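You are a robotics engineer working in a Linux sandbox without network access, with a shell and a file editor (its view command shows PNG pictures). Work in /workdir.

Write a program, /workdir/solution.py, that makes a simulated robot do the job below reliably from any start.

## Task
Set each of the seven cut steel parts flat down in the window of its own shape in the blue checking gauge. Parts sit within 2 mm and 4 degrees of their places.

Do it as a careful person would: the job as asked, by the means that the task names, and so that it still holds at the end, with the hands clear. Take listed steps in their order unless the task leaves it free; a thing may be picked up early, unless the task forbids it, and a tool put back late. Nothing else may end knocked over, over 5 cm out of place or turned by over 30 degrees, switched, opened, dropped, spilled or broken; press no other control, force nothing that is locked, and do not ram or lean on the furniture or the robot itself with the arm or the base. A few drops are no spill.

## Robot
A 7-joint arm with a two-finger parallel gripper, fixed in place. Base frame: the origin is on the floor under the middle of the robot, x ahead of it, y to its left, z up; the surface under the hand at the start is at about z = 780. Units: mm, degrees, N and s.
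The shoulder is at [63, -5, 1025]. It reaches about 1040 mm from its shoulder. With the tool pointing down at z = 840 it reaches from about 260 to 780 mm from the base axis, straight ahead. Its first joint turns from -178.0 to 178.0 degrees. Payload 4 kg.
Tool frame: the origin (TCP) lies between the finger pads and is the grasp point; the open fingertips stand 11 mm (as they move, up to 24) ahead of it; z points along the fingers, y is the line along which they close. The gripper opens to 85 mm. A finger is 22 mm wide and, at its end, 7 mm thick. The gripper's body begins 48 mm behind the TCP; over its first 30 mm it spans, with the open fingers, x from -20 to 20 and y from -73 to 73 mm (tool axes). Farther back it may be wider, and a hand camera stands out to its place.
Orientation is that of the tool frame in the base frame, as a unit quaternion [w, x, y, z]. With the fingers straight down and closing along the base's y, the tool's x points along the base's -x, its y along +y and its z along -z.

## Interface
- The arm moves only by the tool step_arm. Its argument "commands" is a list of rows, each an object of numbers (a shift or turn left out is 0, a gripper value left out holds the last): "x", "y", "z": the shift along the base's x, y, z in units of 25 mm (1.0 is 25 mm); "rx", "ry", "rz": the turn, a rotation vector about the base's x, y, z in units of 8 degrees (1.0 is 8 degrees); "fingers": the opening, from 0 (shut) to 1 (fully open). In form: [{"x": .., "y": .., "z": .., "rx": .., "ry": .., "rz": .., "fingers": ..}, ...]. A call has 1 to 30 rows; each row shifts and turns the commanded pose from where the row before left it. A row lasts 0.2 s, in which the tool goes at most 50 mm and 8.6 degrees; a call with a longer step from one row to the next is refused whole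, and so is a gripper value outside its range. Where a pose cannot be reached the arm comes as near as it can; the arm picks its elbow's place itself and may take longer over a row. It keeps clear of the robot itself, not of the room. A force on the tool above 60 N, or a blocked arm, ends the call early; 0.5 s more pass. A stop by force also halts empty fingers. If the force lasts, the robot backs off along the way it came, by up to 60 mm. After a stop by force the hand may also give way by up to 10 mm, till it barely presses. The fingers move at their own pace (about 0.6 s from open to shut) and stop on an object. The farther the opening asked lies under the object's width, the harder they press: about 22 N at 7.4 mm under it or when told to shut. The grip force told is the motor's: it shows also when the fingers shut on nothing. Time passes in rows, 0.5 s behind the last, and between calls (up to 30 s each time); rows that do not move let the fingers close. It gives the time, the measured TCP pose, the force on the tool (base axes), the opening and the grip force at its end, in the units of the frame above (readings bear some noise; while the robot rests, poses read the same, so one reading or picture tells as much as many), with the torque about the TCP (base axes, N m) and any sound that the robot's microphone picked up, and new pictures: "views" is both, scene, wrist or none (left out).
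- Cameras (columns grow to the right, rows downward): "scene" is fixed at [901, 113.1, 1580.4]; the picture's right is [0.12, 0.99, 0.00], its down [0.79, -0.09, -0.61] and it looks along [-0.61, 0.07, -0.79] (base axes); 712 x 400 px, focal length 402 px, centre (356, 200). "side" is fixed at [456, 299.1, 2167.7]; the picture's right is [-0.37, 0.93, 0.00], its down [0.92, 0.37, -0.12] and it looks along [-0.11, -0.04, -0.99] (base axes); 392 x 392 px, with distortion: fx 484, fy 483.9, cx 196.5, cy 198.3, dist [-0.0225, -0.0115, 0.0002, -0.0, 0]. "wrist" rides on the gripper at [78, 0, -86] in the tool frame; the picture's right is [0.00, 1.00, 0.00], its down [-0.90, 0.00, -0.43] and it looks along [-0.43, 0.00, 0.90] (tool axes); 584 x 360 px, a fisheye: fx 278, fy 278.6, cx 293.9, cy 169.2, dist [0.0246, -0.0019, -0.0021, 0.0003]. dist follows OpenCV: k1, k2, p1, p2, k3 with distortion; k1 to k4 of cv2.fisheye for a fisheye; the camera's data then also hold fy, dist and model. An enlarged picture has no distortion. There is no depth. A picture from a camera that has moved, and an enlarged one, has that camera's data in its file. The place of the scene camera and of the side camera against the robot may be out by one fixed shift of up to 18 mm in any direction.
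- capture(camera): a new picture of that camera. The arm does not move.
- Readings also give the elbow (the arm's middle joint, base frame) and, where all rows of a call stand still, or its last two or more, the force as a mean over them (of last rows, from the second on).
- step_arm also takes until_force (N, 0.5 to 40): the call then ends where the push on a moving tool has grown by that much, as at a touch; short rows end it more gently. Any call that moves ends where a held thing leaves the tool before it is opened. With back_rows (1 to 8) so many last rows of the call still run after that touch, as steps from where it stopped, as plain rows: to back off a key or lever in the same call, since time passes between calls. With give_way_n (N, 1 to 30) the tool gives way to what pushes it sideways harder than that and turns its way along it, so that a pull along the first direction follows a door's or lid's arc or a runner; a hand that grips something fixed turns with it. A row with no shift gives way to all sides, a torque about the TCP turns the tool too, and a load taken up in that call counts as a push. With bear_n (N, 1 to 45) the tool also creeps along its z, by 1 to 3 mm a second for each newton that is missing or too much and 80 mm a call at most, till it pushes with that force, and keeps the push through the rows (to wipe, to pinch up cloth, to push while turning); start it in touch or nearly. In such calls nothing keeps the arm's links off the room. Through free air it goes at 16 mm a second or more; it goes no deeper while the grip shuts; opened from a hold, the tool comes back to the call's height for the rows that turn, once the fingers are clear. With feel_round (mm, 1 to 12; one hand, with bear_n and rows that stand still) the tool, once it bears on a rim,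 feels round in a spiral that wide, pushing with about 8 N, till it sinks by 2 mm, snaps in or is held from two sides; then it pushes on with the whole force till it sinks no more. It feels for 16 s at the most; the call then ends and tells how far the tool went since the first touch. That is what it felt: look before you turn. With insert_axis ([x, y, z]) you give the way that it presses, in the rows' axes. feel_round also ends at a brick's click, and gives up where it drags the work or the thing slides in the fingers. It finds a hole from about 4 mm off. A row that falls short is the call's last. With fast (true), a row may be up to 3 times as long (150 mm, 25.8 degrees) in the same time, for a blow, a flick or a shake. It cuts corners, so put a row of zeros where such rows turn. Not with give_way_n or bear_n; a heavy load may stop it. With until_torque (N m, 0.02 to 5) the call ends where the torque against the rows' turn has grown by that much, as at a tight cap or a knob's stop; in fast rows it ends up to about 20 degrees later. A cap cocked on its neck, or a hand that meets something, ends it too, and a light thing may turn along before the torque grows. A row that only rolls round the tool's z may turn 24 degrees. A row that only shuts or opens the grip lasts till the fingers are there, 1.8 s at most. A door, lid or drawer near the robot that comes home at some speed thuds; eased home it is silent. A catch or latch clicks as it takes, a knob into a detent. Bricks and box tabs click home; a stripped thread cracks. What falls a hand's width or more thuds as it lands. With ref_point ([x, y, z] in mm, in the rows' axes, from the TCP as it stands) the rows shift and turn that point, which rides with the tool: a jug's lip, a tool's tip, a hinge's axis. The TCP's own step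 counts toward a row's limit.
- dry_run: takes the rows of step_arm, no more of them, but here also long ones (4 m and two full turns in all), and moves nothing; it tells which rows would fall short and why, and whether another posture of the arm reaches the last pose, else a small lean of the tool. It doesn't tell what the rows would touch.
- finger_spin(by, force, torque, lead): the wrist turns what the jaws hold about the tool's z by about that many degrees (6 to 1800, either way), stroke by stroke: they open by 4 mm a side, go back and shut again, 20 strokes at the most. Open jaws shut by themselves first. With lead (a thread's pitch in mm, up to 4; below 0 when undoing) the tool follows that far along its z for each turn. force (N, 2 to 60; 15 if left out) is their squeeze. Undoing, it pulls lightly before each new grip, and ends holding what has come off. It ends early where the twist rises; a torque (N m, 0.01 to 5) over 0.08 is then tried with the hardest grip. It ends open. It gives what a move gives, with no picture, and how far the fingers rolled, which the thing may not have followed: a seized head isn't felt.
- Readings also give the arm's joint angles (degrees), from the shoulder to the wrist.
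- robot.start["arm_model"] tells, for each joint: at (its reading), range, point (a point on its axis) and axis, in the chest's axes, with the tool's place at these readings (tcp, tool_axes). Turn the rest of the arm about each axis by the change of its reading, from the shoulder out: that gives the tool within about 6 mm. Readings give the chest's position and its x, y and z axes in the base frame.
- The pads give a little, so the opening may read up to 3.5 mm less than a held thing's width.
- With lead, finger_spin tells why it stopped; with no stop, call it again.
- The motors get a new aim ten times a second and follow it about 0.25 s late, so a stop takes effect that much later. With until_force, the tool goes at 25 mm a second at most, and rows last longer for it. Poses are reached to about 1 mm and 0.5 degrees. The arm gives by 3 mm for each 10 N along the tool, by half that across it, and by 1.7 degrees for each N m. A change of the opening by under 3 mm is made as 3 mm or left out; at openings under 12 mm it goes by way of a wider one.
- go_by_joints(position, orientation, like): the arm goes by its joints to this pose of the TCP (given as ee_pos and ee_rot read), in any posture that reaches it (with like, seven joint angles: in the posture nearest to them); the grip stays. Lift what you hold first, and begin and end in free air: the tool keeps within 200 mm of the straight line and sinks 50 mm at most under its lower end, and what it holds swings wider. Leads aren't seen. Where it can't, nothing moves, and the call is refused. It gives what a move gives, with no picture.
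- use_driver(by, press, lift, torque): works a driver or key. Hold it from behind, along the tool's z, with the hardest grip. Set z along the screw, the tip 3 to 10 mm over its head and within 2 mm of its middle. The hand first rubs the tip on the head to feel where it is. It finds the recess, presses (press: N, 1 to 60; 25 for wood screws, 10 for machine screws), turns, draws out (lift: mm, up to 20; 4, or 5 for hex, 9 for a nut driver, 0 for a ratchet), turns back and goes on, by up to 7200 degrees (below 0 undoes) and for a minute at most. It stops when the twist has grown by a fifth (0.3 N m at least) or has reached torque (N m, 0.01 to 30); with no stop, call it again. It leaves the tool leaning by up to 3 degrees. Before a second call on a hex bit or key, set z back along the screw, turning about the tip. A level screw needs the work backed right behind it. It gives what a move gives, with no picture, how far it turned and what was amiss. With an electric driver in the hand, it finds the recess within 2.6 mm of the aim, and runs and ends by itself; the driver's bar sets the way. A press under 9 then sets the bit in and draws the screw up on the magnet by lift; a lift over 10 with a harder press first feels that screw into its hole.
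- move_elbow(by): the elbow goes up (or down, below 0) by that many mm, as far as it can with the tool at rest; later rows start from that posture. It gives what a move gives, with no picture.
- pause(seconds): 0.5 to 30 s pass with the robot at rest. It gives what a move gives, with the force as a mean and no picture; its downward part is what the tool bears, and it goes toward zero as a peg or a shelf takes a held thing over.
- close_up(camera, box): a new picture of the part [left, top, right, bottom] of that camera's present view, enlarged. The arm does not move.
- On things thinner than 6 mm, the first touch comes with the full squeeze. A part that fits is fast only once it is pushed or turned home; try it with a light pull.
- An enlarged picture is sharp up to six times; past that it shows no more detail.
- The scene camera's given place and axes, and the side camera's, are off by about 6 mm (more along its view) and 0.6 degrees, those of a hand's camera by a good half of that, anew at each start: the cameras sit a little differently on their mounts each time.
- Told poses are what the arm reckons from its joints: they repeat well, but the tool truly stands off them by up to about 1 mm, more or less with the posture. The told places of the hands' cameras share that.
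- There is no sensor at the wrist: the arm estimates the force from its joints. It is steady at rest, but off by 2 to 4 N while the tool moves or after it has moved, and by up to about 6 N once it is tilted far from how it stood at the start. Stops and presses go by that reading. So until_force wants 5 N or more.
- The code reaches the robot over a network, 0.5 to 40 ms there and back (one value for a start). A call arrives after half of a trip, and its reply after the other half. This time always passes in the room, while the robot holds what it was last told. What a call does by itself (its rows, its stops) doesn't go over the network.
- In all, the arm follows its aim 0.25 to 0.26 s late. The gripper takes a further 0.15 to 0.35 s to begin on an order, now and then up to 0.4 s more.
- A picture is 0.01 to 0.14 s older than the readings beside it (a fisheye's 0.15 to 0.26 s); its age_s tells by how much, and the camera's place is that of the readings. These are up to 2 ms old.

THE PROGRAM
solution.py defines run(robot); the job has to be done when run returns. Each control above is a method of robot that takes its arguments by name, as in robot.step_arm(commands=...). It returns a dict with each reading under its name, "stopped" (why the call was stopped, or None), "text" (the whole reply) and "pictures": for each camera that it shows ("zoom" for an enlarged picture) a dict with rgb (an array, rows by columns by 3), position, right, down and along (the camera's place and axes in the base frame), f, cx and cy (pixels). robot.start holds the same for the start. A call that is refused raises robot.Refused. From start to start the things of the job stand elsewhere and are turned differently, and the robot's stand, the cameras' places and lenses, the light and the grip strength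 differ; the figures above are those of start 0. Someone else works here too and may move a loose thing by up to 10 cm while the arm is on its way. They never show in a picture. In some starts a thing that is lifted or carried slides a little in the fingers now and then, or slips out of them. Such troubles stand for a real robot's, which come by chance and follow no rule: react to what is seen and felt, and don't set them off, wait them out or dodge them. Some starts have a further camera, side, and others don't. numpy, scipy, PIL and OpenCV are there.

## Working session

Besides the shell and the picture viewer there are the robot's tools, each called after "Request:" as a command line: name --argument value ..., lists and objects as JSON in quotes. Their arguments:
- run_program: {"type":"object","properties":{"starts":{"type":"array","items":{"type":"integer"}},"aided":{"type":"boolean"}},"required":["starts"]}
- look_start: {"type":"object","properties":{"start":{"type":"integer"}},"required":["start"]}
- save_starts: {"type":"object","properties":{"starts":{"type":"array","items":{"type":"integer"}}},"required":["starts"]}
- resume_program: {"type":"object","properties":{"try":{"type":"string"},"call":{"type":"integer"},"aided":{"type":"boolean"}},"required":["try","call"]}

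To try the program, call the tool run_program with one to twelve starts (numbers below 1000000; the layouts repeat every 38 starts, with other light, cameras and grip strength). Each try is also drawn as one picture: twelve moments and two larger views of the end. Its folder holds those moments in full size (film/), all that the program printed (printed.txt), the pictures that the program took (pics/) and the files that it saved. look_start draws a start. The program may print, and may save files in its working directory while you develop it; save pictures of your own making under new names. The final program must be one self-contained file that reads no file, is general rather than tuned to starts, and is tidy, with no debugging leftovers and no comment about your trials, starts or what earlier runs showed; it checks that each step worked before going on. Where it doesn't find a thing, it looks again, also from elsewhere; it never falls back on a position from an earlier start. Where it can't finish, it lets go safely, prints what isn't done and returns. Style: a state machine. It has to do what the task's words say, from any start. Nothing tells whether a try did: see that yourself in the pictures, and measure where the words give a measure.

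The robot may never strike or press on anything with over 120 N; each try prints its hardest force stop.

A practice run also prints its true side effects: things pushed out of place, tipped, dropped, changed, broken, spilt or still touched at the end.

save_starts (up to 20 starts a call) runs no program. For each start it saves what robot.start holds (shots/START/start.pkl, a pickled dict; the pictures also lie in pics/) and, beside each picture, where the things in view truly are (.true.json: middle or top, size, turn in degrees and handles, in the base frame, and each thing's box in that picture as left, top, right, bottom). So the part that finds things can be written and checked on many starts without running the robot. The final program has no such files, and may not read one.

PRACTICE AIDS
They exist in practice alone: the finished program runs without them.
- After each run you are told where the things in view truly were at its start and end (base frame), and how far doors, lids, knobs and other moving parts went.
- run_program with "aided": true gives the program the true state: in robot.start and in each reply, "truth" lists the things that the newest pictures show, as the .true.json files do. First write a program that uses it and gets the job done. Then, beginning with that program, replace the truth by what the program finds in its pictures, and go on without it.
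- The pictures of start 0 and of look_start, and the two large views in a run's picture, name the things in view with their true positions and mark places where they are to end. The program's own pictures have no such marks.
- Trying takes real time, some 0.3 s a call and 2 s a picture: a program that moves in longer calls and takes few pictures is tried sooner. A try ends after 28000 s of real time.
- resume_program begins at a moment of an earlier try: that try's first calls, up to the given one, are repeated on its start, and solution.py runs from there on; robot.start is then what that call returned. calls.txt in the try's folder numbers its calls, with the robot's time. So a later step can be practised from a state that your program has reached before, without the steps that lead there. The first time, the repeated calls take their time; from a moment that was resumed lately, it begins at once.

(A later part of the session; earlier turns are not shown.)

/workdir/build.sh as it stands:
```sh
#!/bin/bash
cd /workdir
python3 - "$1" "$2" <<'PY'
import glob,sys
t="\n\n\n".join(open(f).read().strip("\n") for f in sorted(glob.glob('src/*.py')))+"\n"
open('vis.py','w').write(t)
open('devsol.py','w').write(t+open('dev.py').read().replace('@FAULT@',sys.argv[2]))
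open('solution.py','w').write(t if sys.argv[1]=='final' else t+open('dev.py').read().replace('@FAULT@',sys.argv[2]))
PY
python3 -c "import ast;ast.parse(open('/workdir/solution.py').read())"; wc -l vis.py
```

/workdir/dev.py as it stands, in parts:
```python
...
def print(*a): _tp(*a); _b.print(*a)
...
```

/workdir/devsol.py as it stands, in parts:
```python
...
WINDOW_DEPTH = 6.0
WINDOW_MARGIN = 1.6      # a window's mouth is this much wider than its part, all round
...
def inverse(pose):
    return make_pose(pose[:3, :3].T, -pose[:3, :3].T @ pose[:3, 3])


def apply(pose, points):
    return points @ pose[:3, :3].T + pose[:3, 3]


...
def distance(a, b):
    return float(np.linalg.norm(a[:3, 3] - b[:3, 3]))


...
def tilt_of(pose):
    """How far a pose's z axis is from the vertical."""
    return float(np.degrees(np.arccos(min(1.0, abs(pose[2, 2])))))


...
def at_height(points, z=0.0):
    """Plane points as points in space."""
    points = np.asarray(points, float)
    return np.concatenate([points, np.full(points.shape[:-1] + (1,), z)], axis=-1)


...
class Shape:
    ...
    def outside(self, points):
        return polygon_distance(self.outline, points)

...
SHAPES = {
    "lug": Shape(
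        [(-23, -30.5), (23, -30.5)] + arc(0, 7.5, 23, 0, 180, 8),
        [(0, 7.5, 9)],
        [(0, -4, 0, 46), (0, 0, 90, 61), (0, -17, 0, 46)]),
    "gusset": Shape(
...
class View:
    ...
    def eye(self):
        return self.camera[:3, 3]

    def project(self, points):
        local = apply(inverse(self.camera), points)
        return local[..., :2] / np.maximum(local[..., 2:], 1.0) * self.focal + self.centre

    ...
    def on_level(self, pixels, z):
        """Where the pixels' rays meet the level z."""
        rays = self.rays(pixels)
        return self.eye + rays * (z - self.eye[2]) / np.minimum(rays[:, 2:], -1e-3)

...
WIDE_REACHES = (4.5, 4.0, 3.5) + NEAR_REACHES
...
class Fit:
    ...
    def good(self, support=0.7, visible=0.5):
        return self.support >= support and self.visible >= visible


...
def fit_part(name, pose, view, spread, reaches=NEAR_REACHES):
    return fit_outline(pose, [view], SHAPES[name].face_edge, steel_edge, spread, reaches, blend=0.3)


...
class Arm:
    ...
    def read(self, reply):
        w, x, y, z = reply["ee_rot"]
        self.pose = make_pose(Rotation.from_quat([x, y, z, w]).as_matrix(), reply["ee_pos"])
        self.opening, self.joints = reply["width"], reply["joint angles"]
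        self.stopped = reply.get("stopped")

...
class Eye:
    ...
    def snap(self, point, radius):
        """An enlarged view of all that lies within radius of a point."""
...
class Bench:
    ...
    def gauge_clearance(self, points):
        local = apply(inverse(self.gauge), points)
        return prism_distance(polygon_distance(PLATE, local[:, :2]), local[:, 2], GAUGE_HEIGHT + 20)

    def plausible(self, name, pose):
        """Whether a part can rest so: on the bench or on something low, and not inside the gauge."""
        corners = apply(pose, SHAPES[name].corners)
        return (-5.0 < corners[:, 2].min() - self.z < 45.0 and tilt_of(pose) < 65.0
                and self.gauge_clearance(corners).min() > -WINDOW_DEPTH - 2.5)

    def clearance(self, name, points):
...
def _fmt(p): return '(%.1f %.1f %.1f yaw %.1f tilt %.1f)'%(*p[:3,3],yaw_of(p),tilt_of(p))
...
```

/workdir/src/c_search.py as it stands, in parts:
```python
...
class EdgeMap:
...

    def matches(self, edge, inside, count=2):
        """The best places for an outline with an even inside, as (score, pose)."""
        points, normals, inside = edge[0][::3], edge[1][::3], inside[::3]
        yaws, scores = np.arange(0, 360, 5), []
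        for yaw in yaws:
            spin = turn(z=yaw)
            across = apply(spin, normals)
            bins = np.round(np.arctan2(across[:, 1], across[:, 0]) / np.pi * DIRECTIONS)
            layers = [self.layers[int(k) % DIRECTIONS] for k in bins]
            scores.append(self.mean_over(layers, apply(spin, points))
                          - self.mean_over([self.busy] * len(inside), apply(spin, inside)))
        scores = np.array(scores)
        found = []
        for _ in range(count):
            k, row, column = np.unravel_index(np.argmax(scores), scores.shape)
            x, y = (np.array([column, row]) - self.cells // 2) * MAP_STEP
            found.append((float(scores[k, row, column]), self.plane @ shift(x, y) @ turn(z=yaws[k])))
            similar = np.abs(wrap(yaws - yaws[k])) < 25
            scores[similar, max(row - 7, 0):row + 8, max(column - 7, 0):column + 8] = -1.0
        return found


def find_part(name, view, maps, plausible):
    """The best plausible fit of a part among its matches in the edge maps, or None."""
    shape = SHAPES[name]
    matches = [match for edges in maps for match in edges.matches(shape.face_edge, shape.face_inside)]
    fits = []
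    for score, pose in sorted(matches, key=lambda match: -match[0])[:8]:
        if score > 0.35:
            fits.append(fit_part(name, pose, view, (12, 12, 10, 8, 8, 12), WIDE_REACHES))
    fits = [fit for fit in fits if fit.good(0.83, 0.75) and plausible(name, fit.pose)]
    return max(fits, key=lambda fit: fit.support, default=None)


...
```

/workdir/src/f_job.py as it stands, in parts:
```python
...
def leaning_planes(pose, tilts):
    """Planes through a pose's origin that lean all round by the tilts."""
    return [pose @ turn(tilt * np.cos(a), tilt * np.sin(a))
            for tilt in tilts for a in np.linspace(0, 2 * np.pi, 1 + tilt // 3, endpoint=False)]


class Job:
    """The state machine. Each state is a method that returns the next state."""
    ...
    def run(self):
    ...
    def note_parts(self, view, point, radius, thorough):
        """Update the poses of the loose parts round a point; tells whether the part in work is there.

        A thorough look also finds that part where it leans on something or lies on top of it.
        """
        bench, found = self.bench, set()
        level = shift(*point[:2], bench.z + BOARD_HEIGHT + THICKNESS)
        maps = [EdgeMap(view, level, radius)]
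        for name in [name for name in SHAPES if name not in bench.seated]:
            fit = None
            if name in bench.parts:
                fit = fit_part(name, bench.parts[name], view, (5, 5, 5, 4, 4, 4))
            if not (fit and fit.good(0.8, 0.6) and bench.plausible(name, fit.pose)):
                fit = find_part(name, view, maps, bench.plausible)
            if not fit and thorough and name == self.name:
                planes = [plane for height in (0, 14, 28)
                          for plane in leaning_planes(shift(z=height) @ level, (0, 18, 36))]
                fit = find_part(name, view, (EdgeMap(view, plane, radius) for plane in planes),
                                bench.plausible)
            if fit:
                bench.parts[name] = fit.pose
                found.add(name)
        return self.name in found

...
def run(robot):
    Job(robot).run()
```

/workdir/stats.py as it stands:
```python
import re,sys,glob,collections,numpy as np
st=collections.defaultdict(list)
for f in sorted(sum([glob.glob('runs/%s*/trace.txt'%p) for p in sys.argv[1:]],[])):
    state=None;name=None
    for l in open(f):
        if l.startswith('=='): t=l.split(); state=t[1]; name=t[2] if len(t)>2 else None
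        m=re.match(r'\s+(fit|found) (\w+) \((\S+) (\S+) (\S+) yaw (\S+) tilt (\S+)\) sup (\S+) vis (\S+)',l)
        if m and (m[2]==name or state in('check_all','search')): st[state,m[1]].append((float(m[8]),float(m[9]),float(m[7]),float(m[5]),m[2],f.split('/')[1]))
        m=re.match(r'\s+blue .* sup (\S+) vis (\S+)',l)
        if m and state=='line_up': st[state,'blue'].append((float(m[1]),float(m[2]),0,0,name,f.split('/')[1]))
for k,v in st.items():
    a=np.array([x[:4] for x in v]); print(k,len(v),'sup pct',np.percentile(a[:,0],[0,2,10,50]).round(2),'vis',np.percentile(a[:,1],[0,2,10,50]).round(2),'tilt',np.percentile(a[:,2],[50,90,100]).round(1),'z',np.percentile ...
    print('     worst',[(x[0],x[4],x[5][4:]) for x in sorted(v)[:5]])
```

View /workdir/v/a.png

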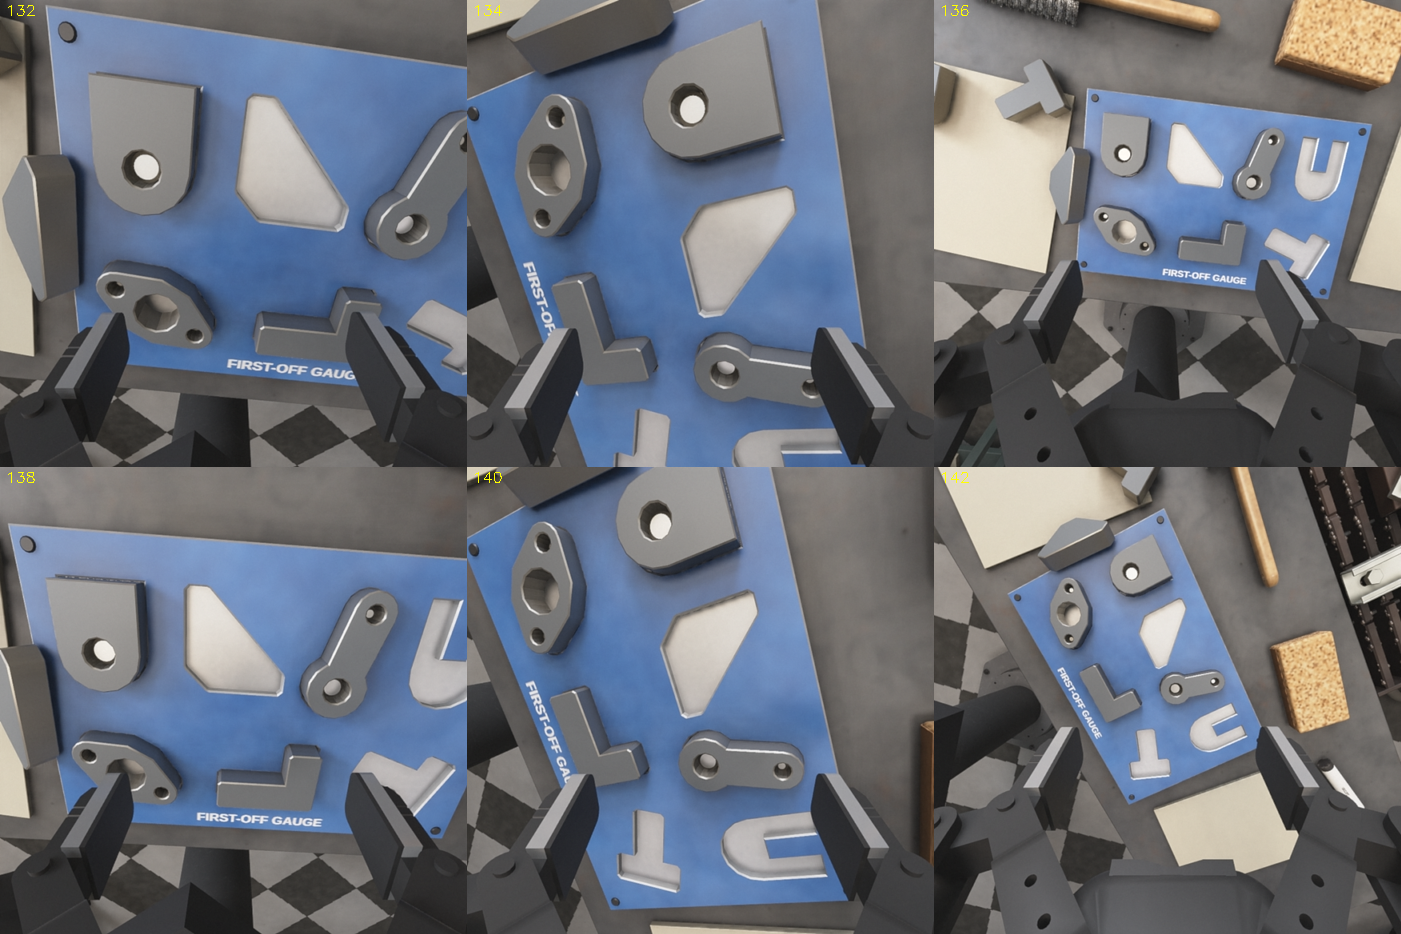

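```bash
cd /workdir && cat > drops.py <<'E'
import re,sys,glob
for f in sorted(sum([glob.glob('runs/%s*/trace.txt'%p) for p in sys.argv[1:]],[])):
    out=[];state=None;pend=None;g=''
    for l in open(f):
        if l.startswith('=='):
            t=l.split(); state=t[1]; name=t[2] if len(t)>2 else None
            if state=='dropped': pend=name
            if state=='approach': g=re.sub(r'[ ()]','',l.split('grip')[1].strip()).replace('lean',' L').replace('open',' o')
        m=re.match(r'\s+fit (\w+) \((\S+) (\S+) (\S+) yaw (\S+) tilt (\S+)\) sup (\S+) vis (\S+)',l)
        if m and state=='approach' and pend==m[1]: out.append('%s z%.0f t%.0f s%s%s'%(m[1][:3],float(m[4]),float(m[6]),m[7][1:],' ['+g+']' if float(m[6])>12 else '')); pend=None
    print(f.split('/')[1],'; '.join(out))
E
python3 drops.py 012; python3 stats.py 012; grep -c feel runs/012*/calls.txt | tr '\n' ' '; grep -c "== insert" runs/012*/trace.txt | tr '\n' ' '
```

```text
012_start54 fla z805 t0 s.97; lin z813 t16 s.99 [0,7,0,24,0 L0 o38]; for z825 t21 s.00 [0,1,0,46,0 L0 o60]
012_start55 ang z819 t0 s.99; ang z821 t14 s.97 [-12,2,0,22,180 L0 o36]; fla z827 t12 s.95 [0,0,0,42,0 L0 o56]; fla z822 t8 s.97; fla z823 t11 s.95; gus z805 t0 s.00
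012_start56 lug z815 t16 s.99 [0,-4,0,46,180 L0 o60]; tee z819 t0 s.96; tee z819 t0 s.96; tee z819 t0 s.98; lin z805 t0 s.99
012_start57 for z821 t19 s.99 [0,1,0,46,0 L6 o60]; for z820 t0 s.99; for z820 t0 s.97; for z819 t0 s.98; for z814 t0 s.98; fla z830 t19 s.96 [0,0,0,42,180 L0 o56]; lin z806 t0 s.00
012_start58 lug z820 t0 s.98; lug z820 t0 s.97; lug z822 t6 s.99; for z824 t25 s.97 [0,1,0,46,0 L6 o60]; for z822 t8 s.99
012_start59 lug z818 t0 s.97; lug z819 t0 s.97; lug z821 t8 s.99; lug z822 t8 s.99; lug z822 t8 s.99
012_start61 for z833 t0 s.98; for z819 t0 s.98; for z819 t0 s.99; for z819 t0 s.99; for z813 t0 s.98
012_start62 fla z805 t0 s.98; ang z818 t0 s.98; ang z819 t0 s.98; ang z813 t0 s.99; for z832 t0 s.98
('search', 'found') 62 sup pct [0.87 0.88 0.9  0.95] vis [1. 1. 1. 1.] tilt [ 3.2  7.7 22.3] z [800.3 806.2 822.9]
     worst [(0.87, 'gusset', 'start54'), (0.88, 'link', 'start58'), (0.89, 'lug', 'start61'), (0.9, 'lug', 'start54'), (0.9, 'fork', 'start54')]
('inspect', 'fit') 115 sup pct [0.09 0.1  0.16 0.93] vis [1. 1. 1. 1.] tilt [ 2.6 10.  28.6] z [791.7 804.7 821.2]
     worst [(0.09, 'lug', 'start58'), (0.1, 'fork', 'start62'), (0.1, 'angle', 'start55'), (0.11, 'lug', 'start58'), (0.12, 'flange', 'start62')]
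('approach', 'fit') 97 sup pct [0.91 0.95 0.97 0.99] vis [0.81 0.81 0.83 1.  ] tilt [ 0.2  9.5 25.3] z [803.8 805.5 832.8]
     worst [(0.91, 'angle', 'start62'), (0.95, 'flange', 'start55'), (0.95, 'flange', 'start55'), (0.96, 'fork', 'start61'), (0.96, 'tee', 'start56')]
('lift', 'fit') 122 sup pct [0.32 0.37 0.51 0.93] vis [0.72 0.73 0.81 1.  ] tilt [ 0.2 16.3 28.5] z [836.3 847.  862. ]
     worst [(0.32, 'link', 'start59'), (0.33, 'link', 'start59'), (0.37, 'link', 'start59'), (0.38, 'link', 'start59'), (0.4, 'link', 'start59')]
('line_up', 'blue') 52 sup pct [0.99 0.99 0.99 1.  ] vis [0.16 0.17 0.24 0.33] tilt [0. 0. 0.] z [0. 0. 0.]
     worst [(0.99, 'flange', 'start57'), (0.99, 'lug', 'start55'), (0.99, 'lug', 'start56'), (0.99, 'lug', 'start58'), (0.99, 'lug', 'start59')]
('line_up', 'fit') 148 sup pct [0.36 0.47 0.56 0.95] vis [0.72 0.73 0.8  1.  ] tilt [ 0.3  3.8 26.8] z [826.6 844.7 855.8]
     worst [(0.36, 'tee', 'start56'), (0.46, 'tee', 'start56'), (0.47, 'tee', 'start56'), (0.47, 'tee', 'start56'), (0.51, 'tee', 'start56')]
('insert', 'fit') 82 sup pct [0.51 0.55 0.62 0.94] vis [0.72 0.73 0.83 1.  ] tilt [ 0.3 16.3 29.6] z [808.  813.  823.4]
     worst [(0.51, 'angle', 'start54'), (0.55, 'angle', 'start54'), (0.55, 'angle', 'start54'), (0.58, 'angle', 'start54'), (0.59, 'angle', 'start54')]
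('release', 'fit') 52 sup pct [0.95 0.95 0.97 0.98] vis [0.79 0.81 1.   1.  ] tilt [0.2 0.7 1.1] z [812.1 812.8 813.8]
     worst [(0.95, 'flange', 'start62'), (0.95, 'flange', 'start55'), (0.96, 'flange', 'start57'), (0.97, 'angle', 'start61'), (0.97, 'flange', 'start54')]
('inspect', 'found') 35 sup pct [0.9  0.91 0.92 0.96] vis [0.87 0.96 1.   1.  ] tilt [ 2.6 18.  25.2] z [804.4 820.  832.9]
     worst [(0.9, 'angle', 'start62'), (0.92, 'fork', 'start61'), (0.92, 'fork', 'start61'), (0.92, 'lug', 'start59'), (0.92, 'flange', 'start55')]
('search', 'fit') 8 sup pct [0.99 0.99 1.   1.  ] vis [0.21 0.21 0.22 0.24] tilt [2.2 3.  3.1] z [807.2 808.  808.5]
     worst [(0.99, 'tee', 'start54'), (1.0, 'tee', 'start54'), (1.0, 'tee', 'start54'), (1.0, 'tee', 'start54'), (1.0, 'tee', 'start54')]
('check_all', 'fit') 50 sup pct [0.88 0.89 0.9  0.95] vis [0.07 0.51 0.8  1.  ] tilt [0.2 0.6 0.9] z [812.1 812.9 813.8]
     worst [(0.88, 'tee', 'start56'), (0.89, 'lug', 'start54'), (0.89, 'lug', 'start61'), (0.9, 'flange', 'start56'), (0.9, 'fork', 'start58')]
runs/012_start54/calls.txt:0 runs/012_start55/calls.txt:0 runs/012_start56/calls.txt:0 runs/012_start57/calls.txt:0 runs/012_start58/calls.txt:0 runs/012_start59/calls.txt:0 runs/012_start61/calls.txt:0 runs/012_start62/calls.txt:0 runs/012_start54/trace.txt:6 runs/012_start55/trace.txt:7 runs/012_start56/trace.txt:7 runs/012_start57/trace.txt:6 runs/012_start58/trace.txt:7 runs/012_start59/trace.txt:7 runs/012_start61/trace.txt:6 runs/012_start62/trace.txt:6 
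```

```bash
cd /workdir && grep -A36 "== insert angle" runs/012_start54/trace.txt | cut -c1-110 | awk 'NR<8||NR>30'; echo; grep -A14 "== lift link" runs/012_start59/trace.txt | cut -c1-110; echo; grep -A40 "== line_up tee" runs/012_start56/trace.txt | cut -c1-110 | awk 'NR<10||NR>30'
```

```text
== insert angle 
   #52 step_arm n=11 t=86 pos [400.3, 361.6, 825.0] j [59, 40, 20, 94, -17, 48, -77] w 22.1 F [-1.4, -0.3, -2.
   #53 close_up
      fit angle (410.7 368.9 813.1 yaw 45.1 tilt 0.7) sup 0.87 vis 1.00
      fit angle (410.7 368.9 813.1 yaw 45.1 tilt 0.7) sup 0.87 vis 1.00
      fit angle (410.7 368.9 813.0 yaw 45.1 tilt 0.7) sup 0.88 vis 1.00
      fit angle (414.1 362.3 820.1 yaw 39.8 tilt 25.9) sup 0.62 vis 1.00
      fit angle (412.7 365.8 810.5 yaw 42.3 tilt 13.5) sup 0.60 vis 1.00
      fit angle (412.0 365.8 809.6 yaw 41.0 tilt 17.0) sup 0.65 vis 1.00
      fit angle (406.4 371.9 808.3 yaw 41.3 tilt 18.5) sup 0.68 vis 0.96
      fit angle (406.2 372.1 808.0 yaw 41.5 tilt 18.4) sup 0.70 vis 0.96
== release angle 
   #54 step_arm n=5 t=89 pos [400.4, 361.6, 825.1] j [58, 40, 19, 95, -17, 48, -77] w 30.9 F [-1.4, -1.5, 1.0]
   #55 step_arm n=7 t=91 pos [400.3, 361.8, 870.1] j [59, 36, 21, 92, -16, 54, -78] w 30.4 F [-0.9, 1.8, 0.2] 

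== lift link 
   #121 step_arm n=6 t=179 pos [300.4, 476.1, 859.0] j [67, 41, 6, 84, -5, 56, -35] w 24.1 F [-1.4, -0.2, -2.1
   #122 close_up
      fit link (294.3 473.5 846.6 yaw -66.1 tilt 0.2) sup 0.86 vis 0.83
      fit link (294.3 473.5 846.6 yaw -66.1 tilt 0.2) sup 0.86 vis 0.83
      fit link (294.3 473.5 846.6 yaw -66.1 tilt 0.2) sup 0.86 vis 0.83
      fit link (300.2 476.2 847.8 yaw -66.3 tilt 6.3) sup 0.54 vis 0.81
      fit link (301.4 476.5 845.7 yaw -65.7 tilt 2.8) sup 0.38 vis 0.81
      fit link (294.3 473.5 846.6 yaw -66.1 tilt 0.2) sup 0.86 vis 0.83
      fit link (294.3 473.5 846.6 yaw -66.1 tilt 0.1) sup 0.86 vis 0.83
      fit link (291.6 472.6 843.1 yaw -67.3 tilt 11.9) sup 0.37 vis 0.84
      fit link (295.5 474.3 844.2 yaw -67.2 tilt 8.2) sup 0.51 vis 0.83
      fit link (295.8 474.4 844.6 yaw -67.2 tilt 8.4) sup 0.53 vis 0.83
      fit link (297.4 474.5 841.6 yaw -65.8 tilt 16.2) sup 0.48 vis 0.81
      fit link (294.3 473.5 846.6 yaw -66.1 tilt 0.2) sup 0.86 vis 0.83

== line_up tee 
   #94 close_up
      blue (512.2 329.5 798.6 yaw 135.0 tilt 0.1) sup 1.00 vis 0.34
   #95 close_up
      fit tee (548.8 230.2 846.5 yaw -154.9 tilt 0.4) sup 0.87 vis 1.00
      fit tee (548.8 230.2 846.5 yaw -154.9 tilt 0.4) sup 0.89 vis 1.00
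      fit tee (548.8 230.2 846.5 yaw -154.9 tilt 0.4) sup 0.88 vis 1.00
      fit tee (551.7 223.7 848.3 yaw -153.9 tilt 9.7) sup 0.52 vis 1.00
      fit tee (552.2 222.9 845.7 yaw -155.2 tilt 2.3) sup 0.51 vis 1.00
      fit tee (551.6 224.4 846.9 yaw -153.6 tilt 11.5) sup 0.54 vis 1.00
      fit tee (551.7 223.9 848.0 yaw -153.7 tilt 10.3) sup 0.51 vis 1.00
      fit tee (555.0 216.4 850.8 yaw -161.9 tilt 26.8) sup 0.36 vis 1.00
      fit tee (548.8 230.2 846.5 yaw -154.9 tilt 0.5) sup 0.88 vis 1.00
      fit tee (548.8 230.2 846.5 yaw -154.9 tilt 0.5) sup 0.87 vis 1.00
   #96 step_arm n=7 t=156 pos [547.8, 234.0, 840.0] j [51, 50, 49, 84, -40, 65, -60] w 22.0 F [-0.2, 0.1, -2.6
   #97 close_up
      fit tee (549.5 230.6 827.8 yaw -154.9 tilt 0.5) sup 0.93 vis 1.00
== insert tee 
   #98 step_arm n=11 t=159 pos [547.6, 234.1, 824.9] j [51, 51, 48, 85, -41, 63, -59] w 22.0 F [-0.8, 0.7, -2.
   #99 close_up
```

```bash
cd /workdir && python3 - <<'E'
def edit(path,*pairs):
    s=open(path).read()
    for old,new in pairs:
        assert s.count(old)==1,(path,s.count(old),old)
        s=s.replace(old,new)
    open(path,'w').write(s)
edit('src/c_search.py',
("def matches(self, edge, inside, count=2):","def matches(self, edge, inside, count=3):"),
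('''    fits = []
    for score, pose in sorted(matches, key=lambda match: -match[0])[:8]:
        if score > 0.35:
            fits.append(fit_part(name, pose, view, (12, 12, 10, 8, 8, 12), WIDE_REACHES))
    fits = [fit for fit in fits if fit.good(0.83, 0.75) and plausible(name, fit.pose)]
''','''    fits, tried = [], collections.Counter()
    for score, pose in sorted(matches, key=lambda match: -match[0]):
        patch = tuple(12 * view.project(pose[:3, 3]) // view.size)
        tried[patch] += 1
        if score > 0.35 and tried[patch] <= 6 and len(fits) < 48:
            fits.append(fit_part(name, pose, view, (12, 12, 10, 8, 8, 12), WIDE_REACHES))
    fits = [fit for fit in fits if fit.good(0.83, 0.75) and plausible(name, fit.pose, view)]
'''))
edit('src/e_grasp.py',
('''    def plausible(self, name, pose):
        """Whether a part can rest so: on the bench or on something low, and not inside the gauge."""
        corners = apply(pose, SHAPES[name].corners)
        return (-5.0 < corners[:, 2].min() - self.z < 45.0 and tilt_of(pose) < 65.0
                and self.gauge_clearance(corners).min() > -WINDOW_DEPTH - 2.5)
''','''    def may_be_window(self, name, pose, view):
        """Whether a part at this pose, seen from afar, looks just like its own empty window."""
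        if name not in self.windows or distance(view.camera, pose) < 220.0:
            return False
        shape = SHAPES[name]
        behind = view.on_level(view.project(apply(pose, at_height(shape.outline))), self.gauge[2, 3])
        local = apply(inverse(self.gauge @ self.windows[name]), behind)
        return np.abs(shape.outside(local[:, :2]) - WINDOW_MARGIN).mean() < 3.0

    def plausible(self, name, pose, view):
        """Whether a view can show a part so: resting on something low, and not inside the gauge."""
        corners = apply(pose, SHAPES[name].corners)
        return (-8.0 < corners[:, 2].min() - self.z < 45.0 and tilt_of(pose) < 70.0
                and self.gauge_clearance(corners).min() > -WINDOW_DEPTH - 2.5
                and not self.may_be_window(name, pose, view))
'''))
edit('src/f_job.py',
("bench.plausible(name, fit.pose)):","bench.plausible(name, fit.pose, view)):"),
("(0, 18, 36))]","(0, 18, 36, 54))]"),
("1 + tilt // 3","1 + tilt // 4"),
)
E
./build.sh dev drop
cat > t8.py <<'E'
import devsol as D, replay, glob, numpy as np, time, sys
from devsol import *
class Stop(BaseException): pass
def grab(run,call,fn):
    r=replay.R(glob.glob('runs/%s*/rec.pkl'%run)[0])
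    job=D.Job(r)
    orig=D.Job.choose
    def ch(s): raise Stop()
    D.Job.choose=ch
    try: job.run()
    except Stop: pass
    D.Job.choose=orig
    return r,job
def view_at(r,job,call):
    k=call-2
    while r.log[k][0] in('close_up','capture'): k-=1
    job.arm.read(r.log[k][2]); r.k=call-1
    return job.eye.snap(np.zeros(3),50)
if __name__=='__main__':
    r,job=grab('012_start54',0,None)
    job.bench.seated={'lug','angle','flange','link'}; job.name='gusset'
    for call in (136,142,132):
        v=view_at(r,job,call); job.bench.parts.pop('gusset',None); t=time.time()
        pt=v.on_level(v.centre[None],800)[0]
        ok=job.note_parts(v,pt,150 if call!=132 else 100,True)
        print(call,ok,{n:D._fmt(p) for n,p in job.bench.parts.items()},round(time.time()-t,1))
E
python3 t8.py
```

```text
1291 vis.py
136 False {} 15.1
142 False {} 14.9
132 False {} 8.9
```

Request:
run_program --starts '[54,64,65,66,67,68]'

```text
start 54: the program ran to its end; ended at 416 s after 262 calls; force stops 0; side effects: none; picture: runs/013_start54/film.png
truly, at the start (base frame, mm): cut lug middle [611.0, 163.0, 795.0], turned -25.0 degrees; cut gusset middle [140.0, 557.0, 795.0], turned -176.0 degrees; cut angle middle [640.0, 288.0, 795.0], turned 104.0 degrees; cut tee middle [353.0, 606.0, 795.0], turned -103.0 degrees; cut flange middle [697.0, 203.0, 795.0], turned -2.0 degrees; cut link middle [242.0, 517.0, 795.0], turned 119.0 degrees; cut fork middle [267.0, 682.0, 795.0], turned -58.0 degrees; narrow parts board middle [641.0, 228.0, 782.0], turned -49.0 degrees; tape measure middle [774.0, 131.0, 813.0], turned 35.0 degrees; marker pen middle [760.0, 322.0, 789.0], turned -33.0 degrees
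truly, at the end (base frame, mm): cut lug middle [399.0, 507.0, 803.0], turned 135.0 degrees; cut gusset middle [454.0, 452.0, 803.0], turned -46.0 degrees; cut angle middle [410.0, 369.0, 803.0], turned 45.0 degrees; cut tee middle [479.0, 301.0, 803.0], turned -155.0 degrees; cut flange middle [343.0, 436.0, 803.0], turned 15.0 degrees; cut link middle [500.0, 404.0, 803.0], turned -60.0 degrees; cut fork middle [548.0, 358.0, 803.0], turned -45.0 degrees; checking gauge middle [442.0, 400.0, 792.0], turned -45.0 degrees; wide parts board middle [255.0, 584.0, 782.0], turned -51.0 degrees; wire brush middle [455.0, 641.0, 794.0], turned 128.0 degrees; sanding block middle [636.0, 453.0, 795.0], turned -53.0 degrees; narrow parts board middle [642.0, 228.0, 782.0], turned -50.0 degrees; marker pen middle [760.0, 322.0, 789.0], turned -33.0 degrees; near right strap middle [719.0, 678.0, 805.0], turned to -0.0 degrees (shut 0.0, open 50.0); near right strap nut middle [746.0, 677.0, 812.0], turned -45.0 degrees; spanner middle [254.0, 849.0, 784.0], turned -39.0 degrees
truly, parts that move: near right strap turns from 0 (shut) to 50 (open) degrees: -0 at the start, -0 to -0 on the way, -0 at the end; near left strap turns from 0 (shut) to 50 (open) degrees: 0 at the start, 0 to 0 on the way, 0 at the end
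The lug has slipped from the fingers.
The lug has slipped from the fingers.
The lug is in its window.
The angle has slipped from the fingers.
The fingers did not get a hold on the angle.
The fingers did not get a hold on the angle.
The fingers did not get a hold on the angle.
The angle is in its window.
The flange has slipped from the fingers.
The flange has slipped from the fingers.
The flange is in its window.
The link has slipped from the fingers.
The link is in its window.
The gusset has slipped from the fingers.
The gusset is in its window.
The tee is in its window.
The fork is in its window.
All seven parts are in the gauge.

start 64: the program ran to its end; ended at 306 s after 205 calls; force stops 0; side effects: none; picture: runs/013_start64/film.png
truly, at the start (base frame, mm): cut lug middle [636.0, 27.0, 795.0], turned -60.0 degrees; cut gusset middle [175.0, 475.0, 795.0], turned 23.0 degrees; cut angle middle [667.0, 166.0, 795.0], turned -139.0 degrees; cut tee middle [358.0, 484.0, 795.0], turned -52.0 degrees; cut flange middle [733.0, 124.0, 795.0], turned -44.0 degrees; cut link middle [264.0, 441.0, 795.0], turned -47.0 degrees; cut fork middle [301.0, 545.0, 795.0], turned -39.0 degrees; checking gauge middle [477.0, 294.0, 792.0], turned -45.0 degrees; sanding block middle [672.0, 347.0, 795.0], turned -53.0 degrees; wide parts board middle [292.0, 479.0, 782.0], turned -47.0 degrees; wire brush middle [491.0, 535.0, 794.0], turned 128.0 degrees; narrow parts board middle [678.0, 115.0, 782.0], turned -38.0 degrees
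truly, at the end (base frame, mm): cut lug middle [435.0, 400.0, 803.0], turned 135.0 degrees; cut gusset middle [490.0, 346.0, 803.0], turned -45.0 degrees; cut angle middle [446.0, 262.0, 803.0], turned 45.0 degrees; cut tee middle [514.0, 195.0, 803.0], turned -155.0 degrees; cut flange middle [378.0, 330.0, 803.0], turned 15.0 degrees; cut link middle [535.0, 298.0, 803.0], turned -61.0 degrees; cut fork middle [584.0, 252.0, 803.0], turned -45.0 degrees; checking gauge middle [477.0, 294.0, 792.0], turned -45.0 degrees; wide parts board middle [292.0, 479.0, 782.0], turned -47.0 degrees; wire brush middle [491.0, 535.0, 794.0], turned 128.0 degrees; sanding block middle [672.0, 347.0, 795.0], turned -53.0 degrees; narrow parts board middle [678.0, 115.0, 782.0], turned -38.0 degrees; marker pen middle [795.0, 216.0, 789.0], turned -33.0 degrees; near right strap middle [754.0, 572.0, 805.0], turned to -0.0 degrees (shut 0.0, open 50.0); near right strap nut middle [781.0, 571.0, 812.0], turned -45.0 degrees; spanner middle [290.0, 743.0, 784.0], turned -39.0 degrees
truly, parts that move: near right strap turns from 0 (shut) to 50 (open) degrees: -0 at the start, -0 to -0 on the way, -0 at the end; near left strap turns from 0 (shut) to 50 (open) degrees: 0 at the start, 0 to 0 on the way, 0 at the end
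The lug is in its window.
The link has slipped from the fingers.
The link has slipped from the fingers.
The link has slipped from the fingers.
The link has slipped from the fingers.
The link has slipped from the fingers.
The link is in its window.
The fork is in its window.
The tee is in its window.
The gusset is in its window.
The angle is in its window.
The flange is in its window.
All seven parts are in the gauge.

start 65: the program ran to its end; ended at 334 s after 219 calls; force stops 0; side effects: none; picture: runs/013_start65/film.png
truly, at the start (base frame, mm): cut lug middle [568.0, 213.0, 795.0], turned -58.0 degrees; cut gusset middle [202.0, 584.0, 795.0], turned -142.0 degrees; cut angle middle [617.0, 290.0, 795.0], turned 108.0 degrees; cut tee middle [359.0, 638.0, 795.0], turned -48.0 degrees; cut flange middle [705.0, 203.0, 795.0], turned -60.0 degrees; cut link middle [282.0, 565.0, 795.0], turned 128.0 degrees; cut fork middle [269.0, 710.0, 795.0], turned -41.0 degrees; checking gauge middle [477.0, 435.0, 792.0], turned -45.0 degrees; narrow parts board middle [656.0, 261.0, 782.0], turned -46.0 degrees
truly, at the end (base frame, mm): cut lug middle [435.0, 542.0, 803.0], turned 135.0 degrees; cut gusset middle [490.0, 488.0, 803.0], turned -45.0 degrees; cut angle middle [446.0, 404.0, 803.0], turned 45.0 degrees; cut tee middle [514.0, 337.0, 803.0], turned -155.0 degrees; cut flange middle [379.0, 472.0, 803.0], turned 15.0 degrees; cut link middle [535.0, 439.0, 803.0], turned -60.0 degrees; cut fork middle [584.0, 393.0, 803.0], turned -45.0 degrees; checking gauge middle [477.0, 435.0, 792.0], turned -45.0 degrees; wide parts board middle [284.0, 634.0, 782.0], turned -42.0 degrees; wire brush middle [491.0, 676.0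, 794.0], turned 128.0 degrees; sanding block middle [672.0, 488.0, 795.0], turned -53.0 degrees; narrow parts board middle [656.0, 261.0, 782.0], turned -46.0 degrees; marker pen middle [795.0, 357.0, 789.0], turned -33.0 degrees; near right strap middle [754.0, 713.0, 805.0], turned to -0.0 degrees (shut 0.0, open 50.0); near right strap nut middle [781.0, 712.0, 812.0], turned -45.0 degrees; spanner middle [290.0, 884.0, 784.0], turned -39.0 degrees
truly, parts that move: near right strap turns from 0 (shut) to 50 (open) degrees: -0 at the start, -0 to -0 on the way, -0 at the end; near left strap turns from 0 (shut) to 50 (open) degrees: 0 at the start, 0 to 0 on the way, 0 at the end
The lug has slipped from the fingers.
The lug has slipped from the fingers.
The lug has slipped from the fingers.
The lug has slipped from the fingers.
The lug has slipped from the fingers.
The lug is in its window.
The angle is in its window.
The gusset is in its window.
The tee is in its window.
The link is in its window.
The flange is in its window.
The fork is in its window.
All seven parts are in the gauge.

start 66: the program ran to its end; ended at 347 s after 220 calls; force stops 0; side effects: none; picture: runs/013_start66/film.png
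truly, at the start (base frame, mm): cut lug middle [675.0, -6.0, 795.0], turned 12.0 degrees; cut gusset middle [237.0, 457.0, 795.0], turned 41.0 degrees; cut angle middle [724.0, 158.0, 795.0], turned 157.0 degrees; cut tee middle [372.0, 456.0, 795.0], turned -54.0 degrees; cut flange middle [782.0, 74.0, 795.0], turned -145.0 degrees; cut link middle [294.0, 387.0, 795.0], turned 121.0 degrees; cut fork middle [326.0, 549.0, 795.0], turned 92.0 degrees; narrow parts board middle [693.0, 61.0, 782.0], turned -44.0 degrees; checking gauge middle [513.0, 258.0, 792.0], turned -45.0 degrees; tape measure middle [845.0, -11.0, 813.0], turned 35.0 degrees
truly, at the end (base frame, mm): cut lug middle [471.0, 364.0, 803.0], turned 135.0 degrees; cut gusset middle [526.0, 310.0, 803.0], turned -45.0 degrees; cut angle middle [481.0, 227.0, 803.0], turned 44.0 degrees; cut tee middle [549.0, 159.0, 803.0], turned -155.0 degrees; cut flange middle [414.0, 295.0, 803.0], turned 14.0 degrees; cut link middle [571.0, 262.0, 803.0], turned -60.0 degrees; cut fork middle [620.0, 216.0, 803.0], turned -45.0 degrees; checking gauge middle [513.0, 258.0, 792.0], turned -45.0 degrees; wide parts board middle [305.0, 455.0, 782.0], turned -49.0 degrees; wire brush middle [526.0, 499.0, 794.0], turned 128.0 degrees; sanding block middle [707.0, 311.0, 795.0], turned -53.0 degrees; narrow parts board middle [693.0, 61.0, 782.0], turned -44.0 degrees; marker pen middle [831.0, 180.0, 789.0], turned -33.0 degrees; near right strap middle [790.0, 536.0, 805.0], turned to -0.0 degrees (shut 0.0, open 50.0); near right strap nut middle [817.0, 535.0, 812.0], turned -45.0 degrees; spanner middle [326.0, 707.0, 784.0], turned -39.0 degrees
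truly, parts that move: near right strap turns from 0 (shut) to 50 (open) degrees: -0 at the start, -0 to -0 on the way, -0 at the end; near left strap turns from 0 (shut) to 50 (open) degrees: 0 at the start, 0 to 0 on the way, 0 at the end
The lug is in its window.
The tee has slipped from the fingers.
The tee has slipped from the fingers.
The tee has slipped from the fingers.
The tee has slipped from the fingers.
The tee is in its window.
The fork has slipped from the fingers.
The fork is in its window.
The angle is in its window.
The gusset is in its window.
The link is in its window.
The flange is in its window.
All seven parts are in the gauge.

start 67: the program ran to its end; ended at 326 s after 219 calls; force stops 0; side effects: none; picture: runs/013_start67/film.png
truly, at the start (base frame, mm): cut lug middle [617.0, -49.0, 795.0], turned 130.0 degrees; cut gusset middle [192.0, 399.0, 795.0], turned -51.0 degrees; cut angle middle [679.0, 91.0, 795.0], turned -41.0 degrees; cut tee middle [347.0, 419.0, 795.0], turned -32.0 degrees; cut flange middle [729.0, 4.0, 795.0], turned -81.0 degrees; cut link middle [254.0, 327.0, 795.0], turned -100.0 degrees; cut fork middle [244.0, 476.0, 795.0], turned 174.0 degrees; wide parts board middle [279.0, 430.0, 782.0], turned -48.0 degrees; checking gauge middle [477.0, 223.0, 792.0], turned -45.0 degrees; wire brush middle [491.0, 464.0, 794.0], turned 128.0 degrees; spanner middle [290.0, 672.0, 784.0], turned -39.0 degrees; sanding block middle [672.0, 276.0, 795.0], turned -53.0 degrees
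truly, at the end (base frame, mm): cut lug middle [435.0, 329.0, 803.0], turned 135.0 degrees; cut gusset middle [490.0, 275.0, 803.0], turned -45.0 degrees; cut angle middle [447.0, 192.0, 803.0], turned 45.0 degrees; cut tee middle [514.0, 124.0, 803.0], turned -155.0 degrees; cut flange middle [379.0, 259.0, 803.0], turned 15.0 degrees; cut link middle [536.0, 227.0, 803.0], turned -60.0 degrees; cut fork middle [584.0, 182.0, 803.0], turned -45.0 degrees; checking gauge middle [477.0, 223.0, 792.0], turned -45.0 degrees; wide parts board middle [279.0, 430.0, 782.0], turned -48.0 degrees; wire brush middle [491.0, 464.0, 794.0], turned 128.0 degrees; sanding block middle [672.0, 276.0, 795.0], turned -53.0 degrees; narrow parts board middle [668.0, 29.0, 782.0], turned -45.0 degrees; marker pen middle [795.0, 145.0, 789.0], turned -33.0 degrees; near right strap middle [754.0, 501.0, 805.0], turned to -0.0 degrees (shut 0.0, open 50.0); near right strap nut middle [781.0, 500.0, 812.0], turned -45.0 degrees; spanner middle [290.0, 672.0, 784.0], turned -39.0 degrees
truly, parts that move: near right strap turns from 0 (shut) to 50 (open) degrees: -0 at the start, -0 to -0 on the way, -0 at the end; near left strap turns from 0 (shut) to 50 (open) degrees: 0 at the start, 0 to 0 on the way, 0 at the end
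The lug is in its window.
The gusset is in its window.
The link has slipped from the fingers.
The link is in its window.
The flange is in its window.
The tee has slipped from the fingers.
The tee has slipped from the fingers.
The tee has slipped from the fingers.
The tee has slipped from the fingers.
The tee is in its window.
The angle is in its window.
The fork is in its window.
All seven parts are in the gauge.

start 68: the program ran to its end; ended at 318 s after 211 calls; force stops 0; side effects: none; picture: runs/013_start68/film.png
truly, at the start (base frame, mm): cut lug middle [649.0, 159.0, 795.0], turned 44.0 degrees; cut gusset middle [211.0, 548.0, 795.0], turned -159.0 degrees; cut angle middle [773.0, 263.0, 795.0], turned 50.0 degrees; cut tee middle [415.0, 603.0, 795.0], turned -24.0 degrees; cut flange middle [713.0, 98.0, 794.0], turned 175.0 degrees; cut link middle [300.0, 486.0, 795.0], turned 149.0 degrees; cut fork middle [328.0, 660.0, 795.0], turned -35.0 degrees; checking gauge middle [513.0, 400.0, 792.0], turned -45.0 degrees; wide parts board middle [324.0, 593.0, 782.0], turned -43.0 degrees
truly, at the end (base frame, mm): cut lug middle [471.0, 506.0, 803.0], turned 134.0 degrees; cut gusset middle [526.0, 452.0, 803.0], turned -45.0 degrees; cut angle middle [481.0, 369.0, 803.0], turned 45.0 degrees; cut tee middle [549.0, 301.0, 803.0], turned -155.0 degrees; cut flange middle [414.0, 437.0, 803.0], turned -165.0 degrees; cut link middle [571.0, 404.0, 803.0], turned -60.0 degrees; cut fork middle [619.0, 357.0, 803.0], turned -46.0 degrees; checking gauge middle [513.0, 400.0, 792.0], turned -45.0 degrees; wide parts board middle [324.0, 593.0, 782.0], turned -43.0 degrees; wire brush middle [526.0, 640.0, 794.0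], turned 128.0 degrees; sanding block middle [707.0, 453.0, 795.0], turned -53.0 degrees; narrow parts board middle [694.0, 202.0, 782.0], turned -40.0 degrees; near right strap middle [790.0, 678.0, 805.0], turned to -0.0 degrees (shut 0.0, open 50.0); marker pen middle [831.0, 322.0, 789.0], turned -33.0 degrees; near right strap nut middle [817.0, 677.0, 812.0], turned -45.0 degrees; spanner middle [326.0, 849.0, 784.0], turned -39.0 degrees
truly, parts that move: near right strap turns from 0 (shut) to 50 (open) degrees: -0 at the start, -0 to -0 on the way, -0 at the end; near left strap turns from 0 (shut) to 50 (open) degrees: 0 at the start, 0 to 0 on the way, 0 at the end
The lug has slipped from the fingers.
The lug has slipped from the fingers.
The lug has slipped from the fingers.
The lug has slipped from the fingers.
The lug is in its window.
The gusset is in its window.
The fork has slipped from the fingers.
The fork is in its window.
The flange has slipped from the fingers.
The flange is in its window.
The tee is in its window.
The link is in its window.
The angle is in its window.
All seven parts are in the gauge.
```

```bash
cd /workdir; python3 drops.py 013; awk '/== dropped angle/{p=1} p{print} /== lift angle/{if(p)exit}' runs/013_start54/trace.txt | grep -v -E "close_up|== (choose|plan|recover)" | cut -c1-175
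```

```text
013_start54 lug z804 t0 s.99; lug z822 t10 s.98; ang z801 t8 s.98; fla z805 t0 s.98; fla z805 t0 s.97; lin z818 t10 s.99; gus z826 t18 s.98 [-8.5,-8.5,45,41,0 L0 o55]
013_start64 lin z819 t0 s.98; lin z819 t0 s.98; lin z819 t0 s.98; lin z822 t12 s.98; lin z813 t0 s.98
013_start65 lug z820 t0 s.97; lug z820 t0 s.98; lug z820 t0 s.99; lug z820 t0 s.97; lug z823 t8 s.98
013_start66 tee z819 t0 s.96; tee z819 t0 s.93; tee z819 t0 s.98; tee z819 t0 s.96; for z804 t0 s.00
013_start67 lin z829 t19 s.00 [0,7,0,24,0 L0 o38]; tee z825 t20 s.98 [0,-4,0,22,0 L0 o36]; tee z819 t0 s.99; tee z820 t0 s.97; tee z819 t0 s.99
013_start68 lug z820 t0 s.98; lug z820 t0 s.97; lug z822 t7 s.99; lug z814 t0 s.99; for z806 t0 s.99; fla z806 t0 s.00
== dropped angle 
The angle has slipped from the fingers.
   #69 step_arm n=3 t=118 pos [529.4, 315.5, 879.6] j [39, 43, 11, 74, -9, 64, -41] w 0.0 F [-0.8, 1.6, 1.2] 
== inspect angle 
   #70 step_arm n=10 t=120 pos [506.5, 306.0, 879.4] j [34, 40, 0, 81, 0, 59, 0] w 84.8 F [1.2, 1.8, -0.4] 
      fit angle (535.4 331.9 801.8 yaw 73.0 tilt 3.4) sup 0.13 vis 1.00
      found angle (574.5 300.3 801.7 yaw 106.9 tilt 6.1) sup 0.95 vis 1.00 0.1s
== approach angle grip ((-12, 2, 0, 22), 180) lean 0 open 30
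   #72 step_arm n=7 t=123 pos [572.5, 291.4, 879.7] j [36, 45, 8, 71, 1, 62, -14] w 30.0 F [-0.6, 2.3, 0.1] 
   #73 step_arm n=10 t=126 pos [572.5, 291.5, 847.0] j [36, 47, 7, 73, 1, 58, -15] w 30.0 F [0.4, 1.4, -0.2] 
      fit angle (574.5 300.4 801.1 yaw 106.8 tilt 7.9) sup 0.98 vis 1.00
== grip angle 
   #75 step_arm n=8 t=128 pos [574.4, 289.9, 819.5] j [38, 49, 8, 75, 2, 54, -16] w 30.0 F [0.9, 0.3, 1.5] stopped in row 8: the force on the tool changed by as much as was as
The fingers did not get a hold on the angle.
   #76 step_arm n=5 t=130 pos [574.8, 289.7, 879.8] j [38, 45, 8, 71, 2, 62, -15] w 30.0 F [-0.1, 0.0, 0.1] 
== inspect angle 
   #77 step_arm n=6 t=131 pos [545.5, 281.1, 879.2] j [30, 42, 1, 75, -1, 62, 1] w 85.3 F [0.4, 0.5, 0.3] 
      fit angle (574.6 300.1 801.4 yaw 107.2 tilt 4.7) sup 0.95 vis 1.00
== approach angle grip ((-12, 2, 0, 22), 180) lean 0 open 30
   #79 step_arm n=7 t=134 pos [573.6, 289.8, 879.9] j [35, 45, 6, 71, 0, 63, -13] w 30.4 F [1.6, 1.0, -0.4] 
   #80 step_arm n=10 t=137 pos [573.2, 290.1, 846.3] j [35, 47, 6, 73, 0, 58, -13] w 30.4 F [0.2, 1.2, 1.3] 
      fit angle (574.6 300.3 801.1 yaw 106.9 tilt 7.9) sup 0.99 vis 1.00
== grip angle 
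   #82 step_arm n=8 t=139 pos [574.8, 290.4, 819.6] j [37, 49, 8, 75, 2, 55, -16] w 30.9 F [-0.5, 0.2, 9.1] 
The fingers did not get a hold on the angle.
   #83 step_arm n=5 t=140 pos [574.9, 289.9, 874.7] j [38, 45, 8, 71, 2, 62, -16] w 30.4 F [-0.7, 0.1, 0.8] 
== inspect angle 
   #84 step_arm n=7 t=142 pos [545.1, 280.4, 879.6] j [30, 42, 0, 76, 0, 62, 1] w 84.8 F [0.4, -0.3, 1.7] 
      fit angle (574.7 300.2 802.3 yaw 107.3 tilt 4.7) sup 0.96 vis 1.00
== approach angle grip ((-10, 0, 90, 68), 180) lean 6 open 82
   #86 step_arm n=14 t=146 pos [575.1, 291.1, 879.7] j [18, 46, -20, 72, 15, 61, 69] w 81.9 F [0.1, 1.0, 0.5] 
   #87 step_arm n=10 t=149 pos [575.4, 291.5, 847.2] j [18, 48, -20, 74, 15, 57, 68] w 81.9 F [1.2, 0.2, 0.9] 
      fit angle (574.5 299.7 801.1 yaw 106.7 tilt 9.8) sup 0.98 vis 1.00
== grip angle 
   #89 step_arm n=8 t=151 pos [575.8, 290.6, 815.1] j [23, 50, -15, 76, 20, 54, 63] w 81.9 F [-1.0, 0.2, 0.2] 
   #90 step_arm n=5 t=154 pos [579.9, 294.5, 827.2] j [24, 49, -15, 75, 20, 55, 63] w 0.0 F [0.2, 2.1, 13.6] 
   #91 step_arm n=5 t=158 pos [579.9, 294.6, 827.5] j [24, 49, -15, 75, 20, 55, 63] w 82.7 F [0.2, 0.3, 0.4] 
The fingers did not get a hold on the angle.
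   #92 step_arm n=5 t=159 pos [575.6, 291.2, 867.5] j [23, 46, -16, 72, 18, 61, 65] w 82.7 F [1.1, 2.0, 0.1] 
== inspect angle 
   #93 step_arm n=15 t=163 pos [545.5, 280.0, 879.6] j [30, 42, 0, 76, 0, 62, 0] w 82.7 F [-1.6, 0.6, 1.2] 
      fit angle (576.2 301.2 800.2 yaw 108.6 tilt 8.0) sup 0.47 vis 1.00
      found angle (595.8 308.0 803.5 yaw 108.7 tilt 2.1) sup 0.97 vis 1.00 0.1s
== approach angle grip ((-12, 2, 0, 22), 0) lean 0 open 36
   #95 step_arm n=25 t=169 pos [595.3, 295.2, 879.7] j [11, 54, -40, 64, 33, 71, 149] w 35.9 F [-1.8, 1.2, -0.5] 
   #96 step_arm n=10 t=171 pos [596.0, 295.1, 847.5] j [11, 56, -39, 66, 34, 67, 148] w 35.9 F [1.2, 0.4, 1.2] 
      fit angle (595.6 307.4 802.0 yaw 108.2 tilt 9.5) sup 0.97 vis 0.82
== grip angle 
   #98 step_arm n=8 t=174 pos [596.2, 297.0, 815.4] j [18, 57, -33, 67, 41, 66, 142] w 35.9 F [-1.0, 0.9, 0.5] 
   #99 step_arm n=5 t=175 pos [596.2, 297.1, 815.5] j [19, 57, -33, 67, 41, 66, 142] w 22.1 F [-0.8, 1.4, 0.7] 
== lift angle 
```

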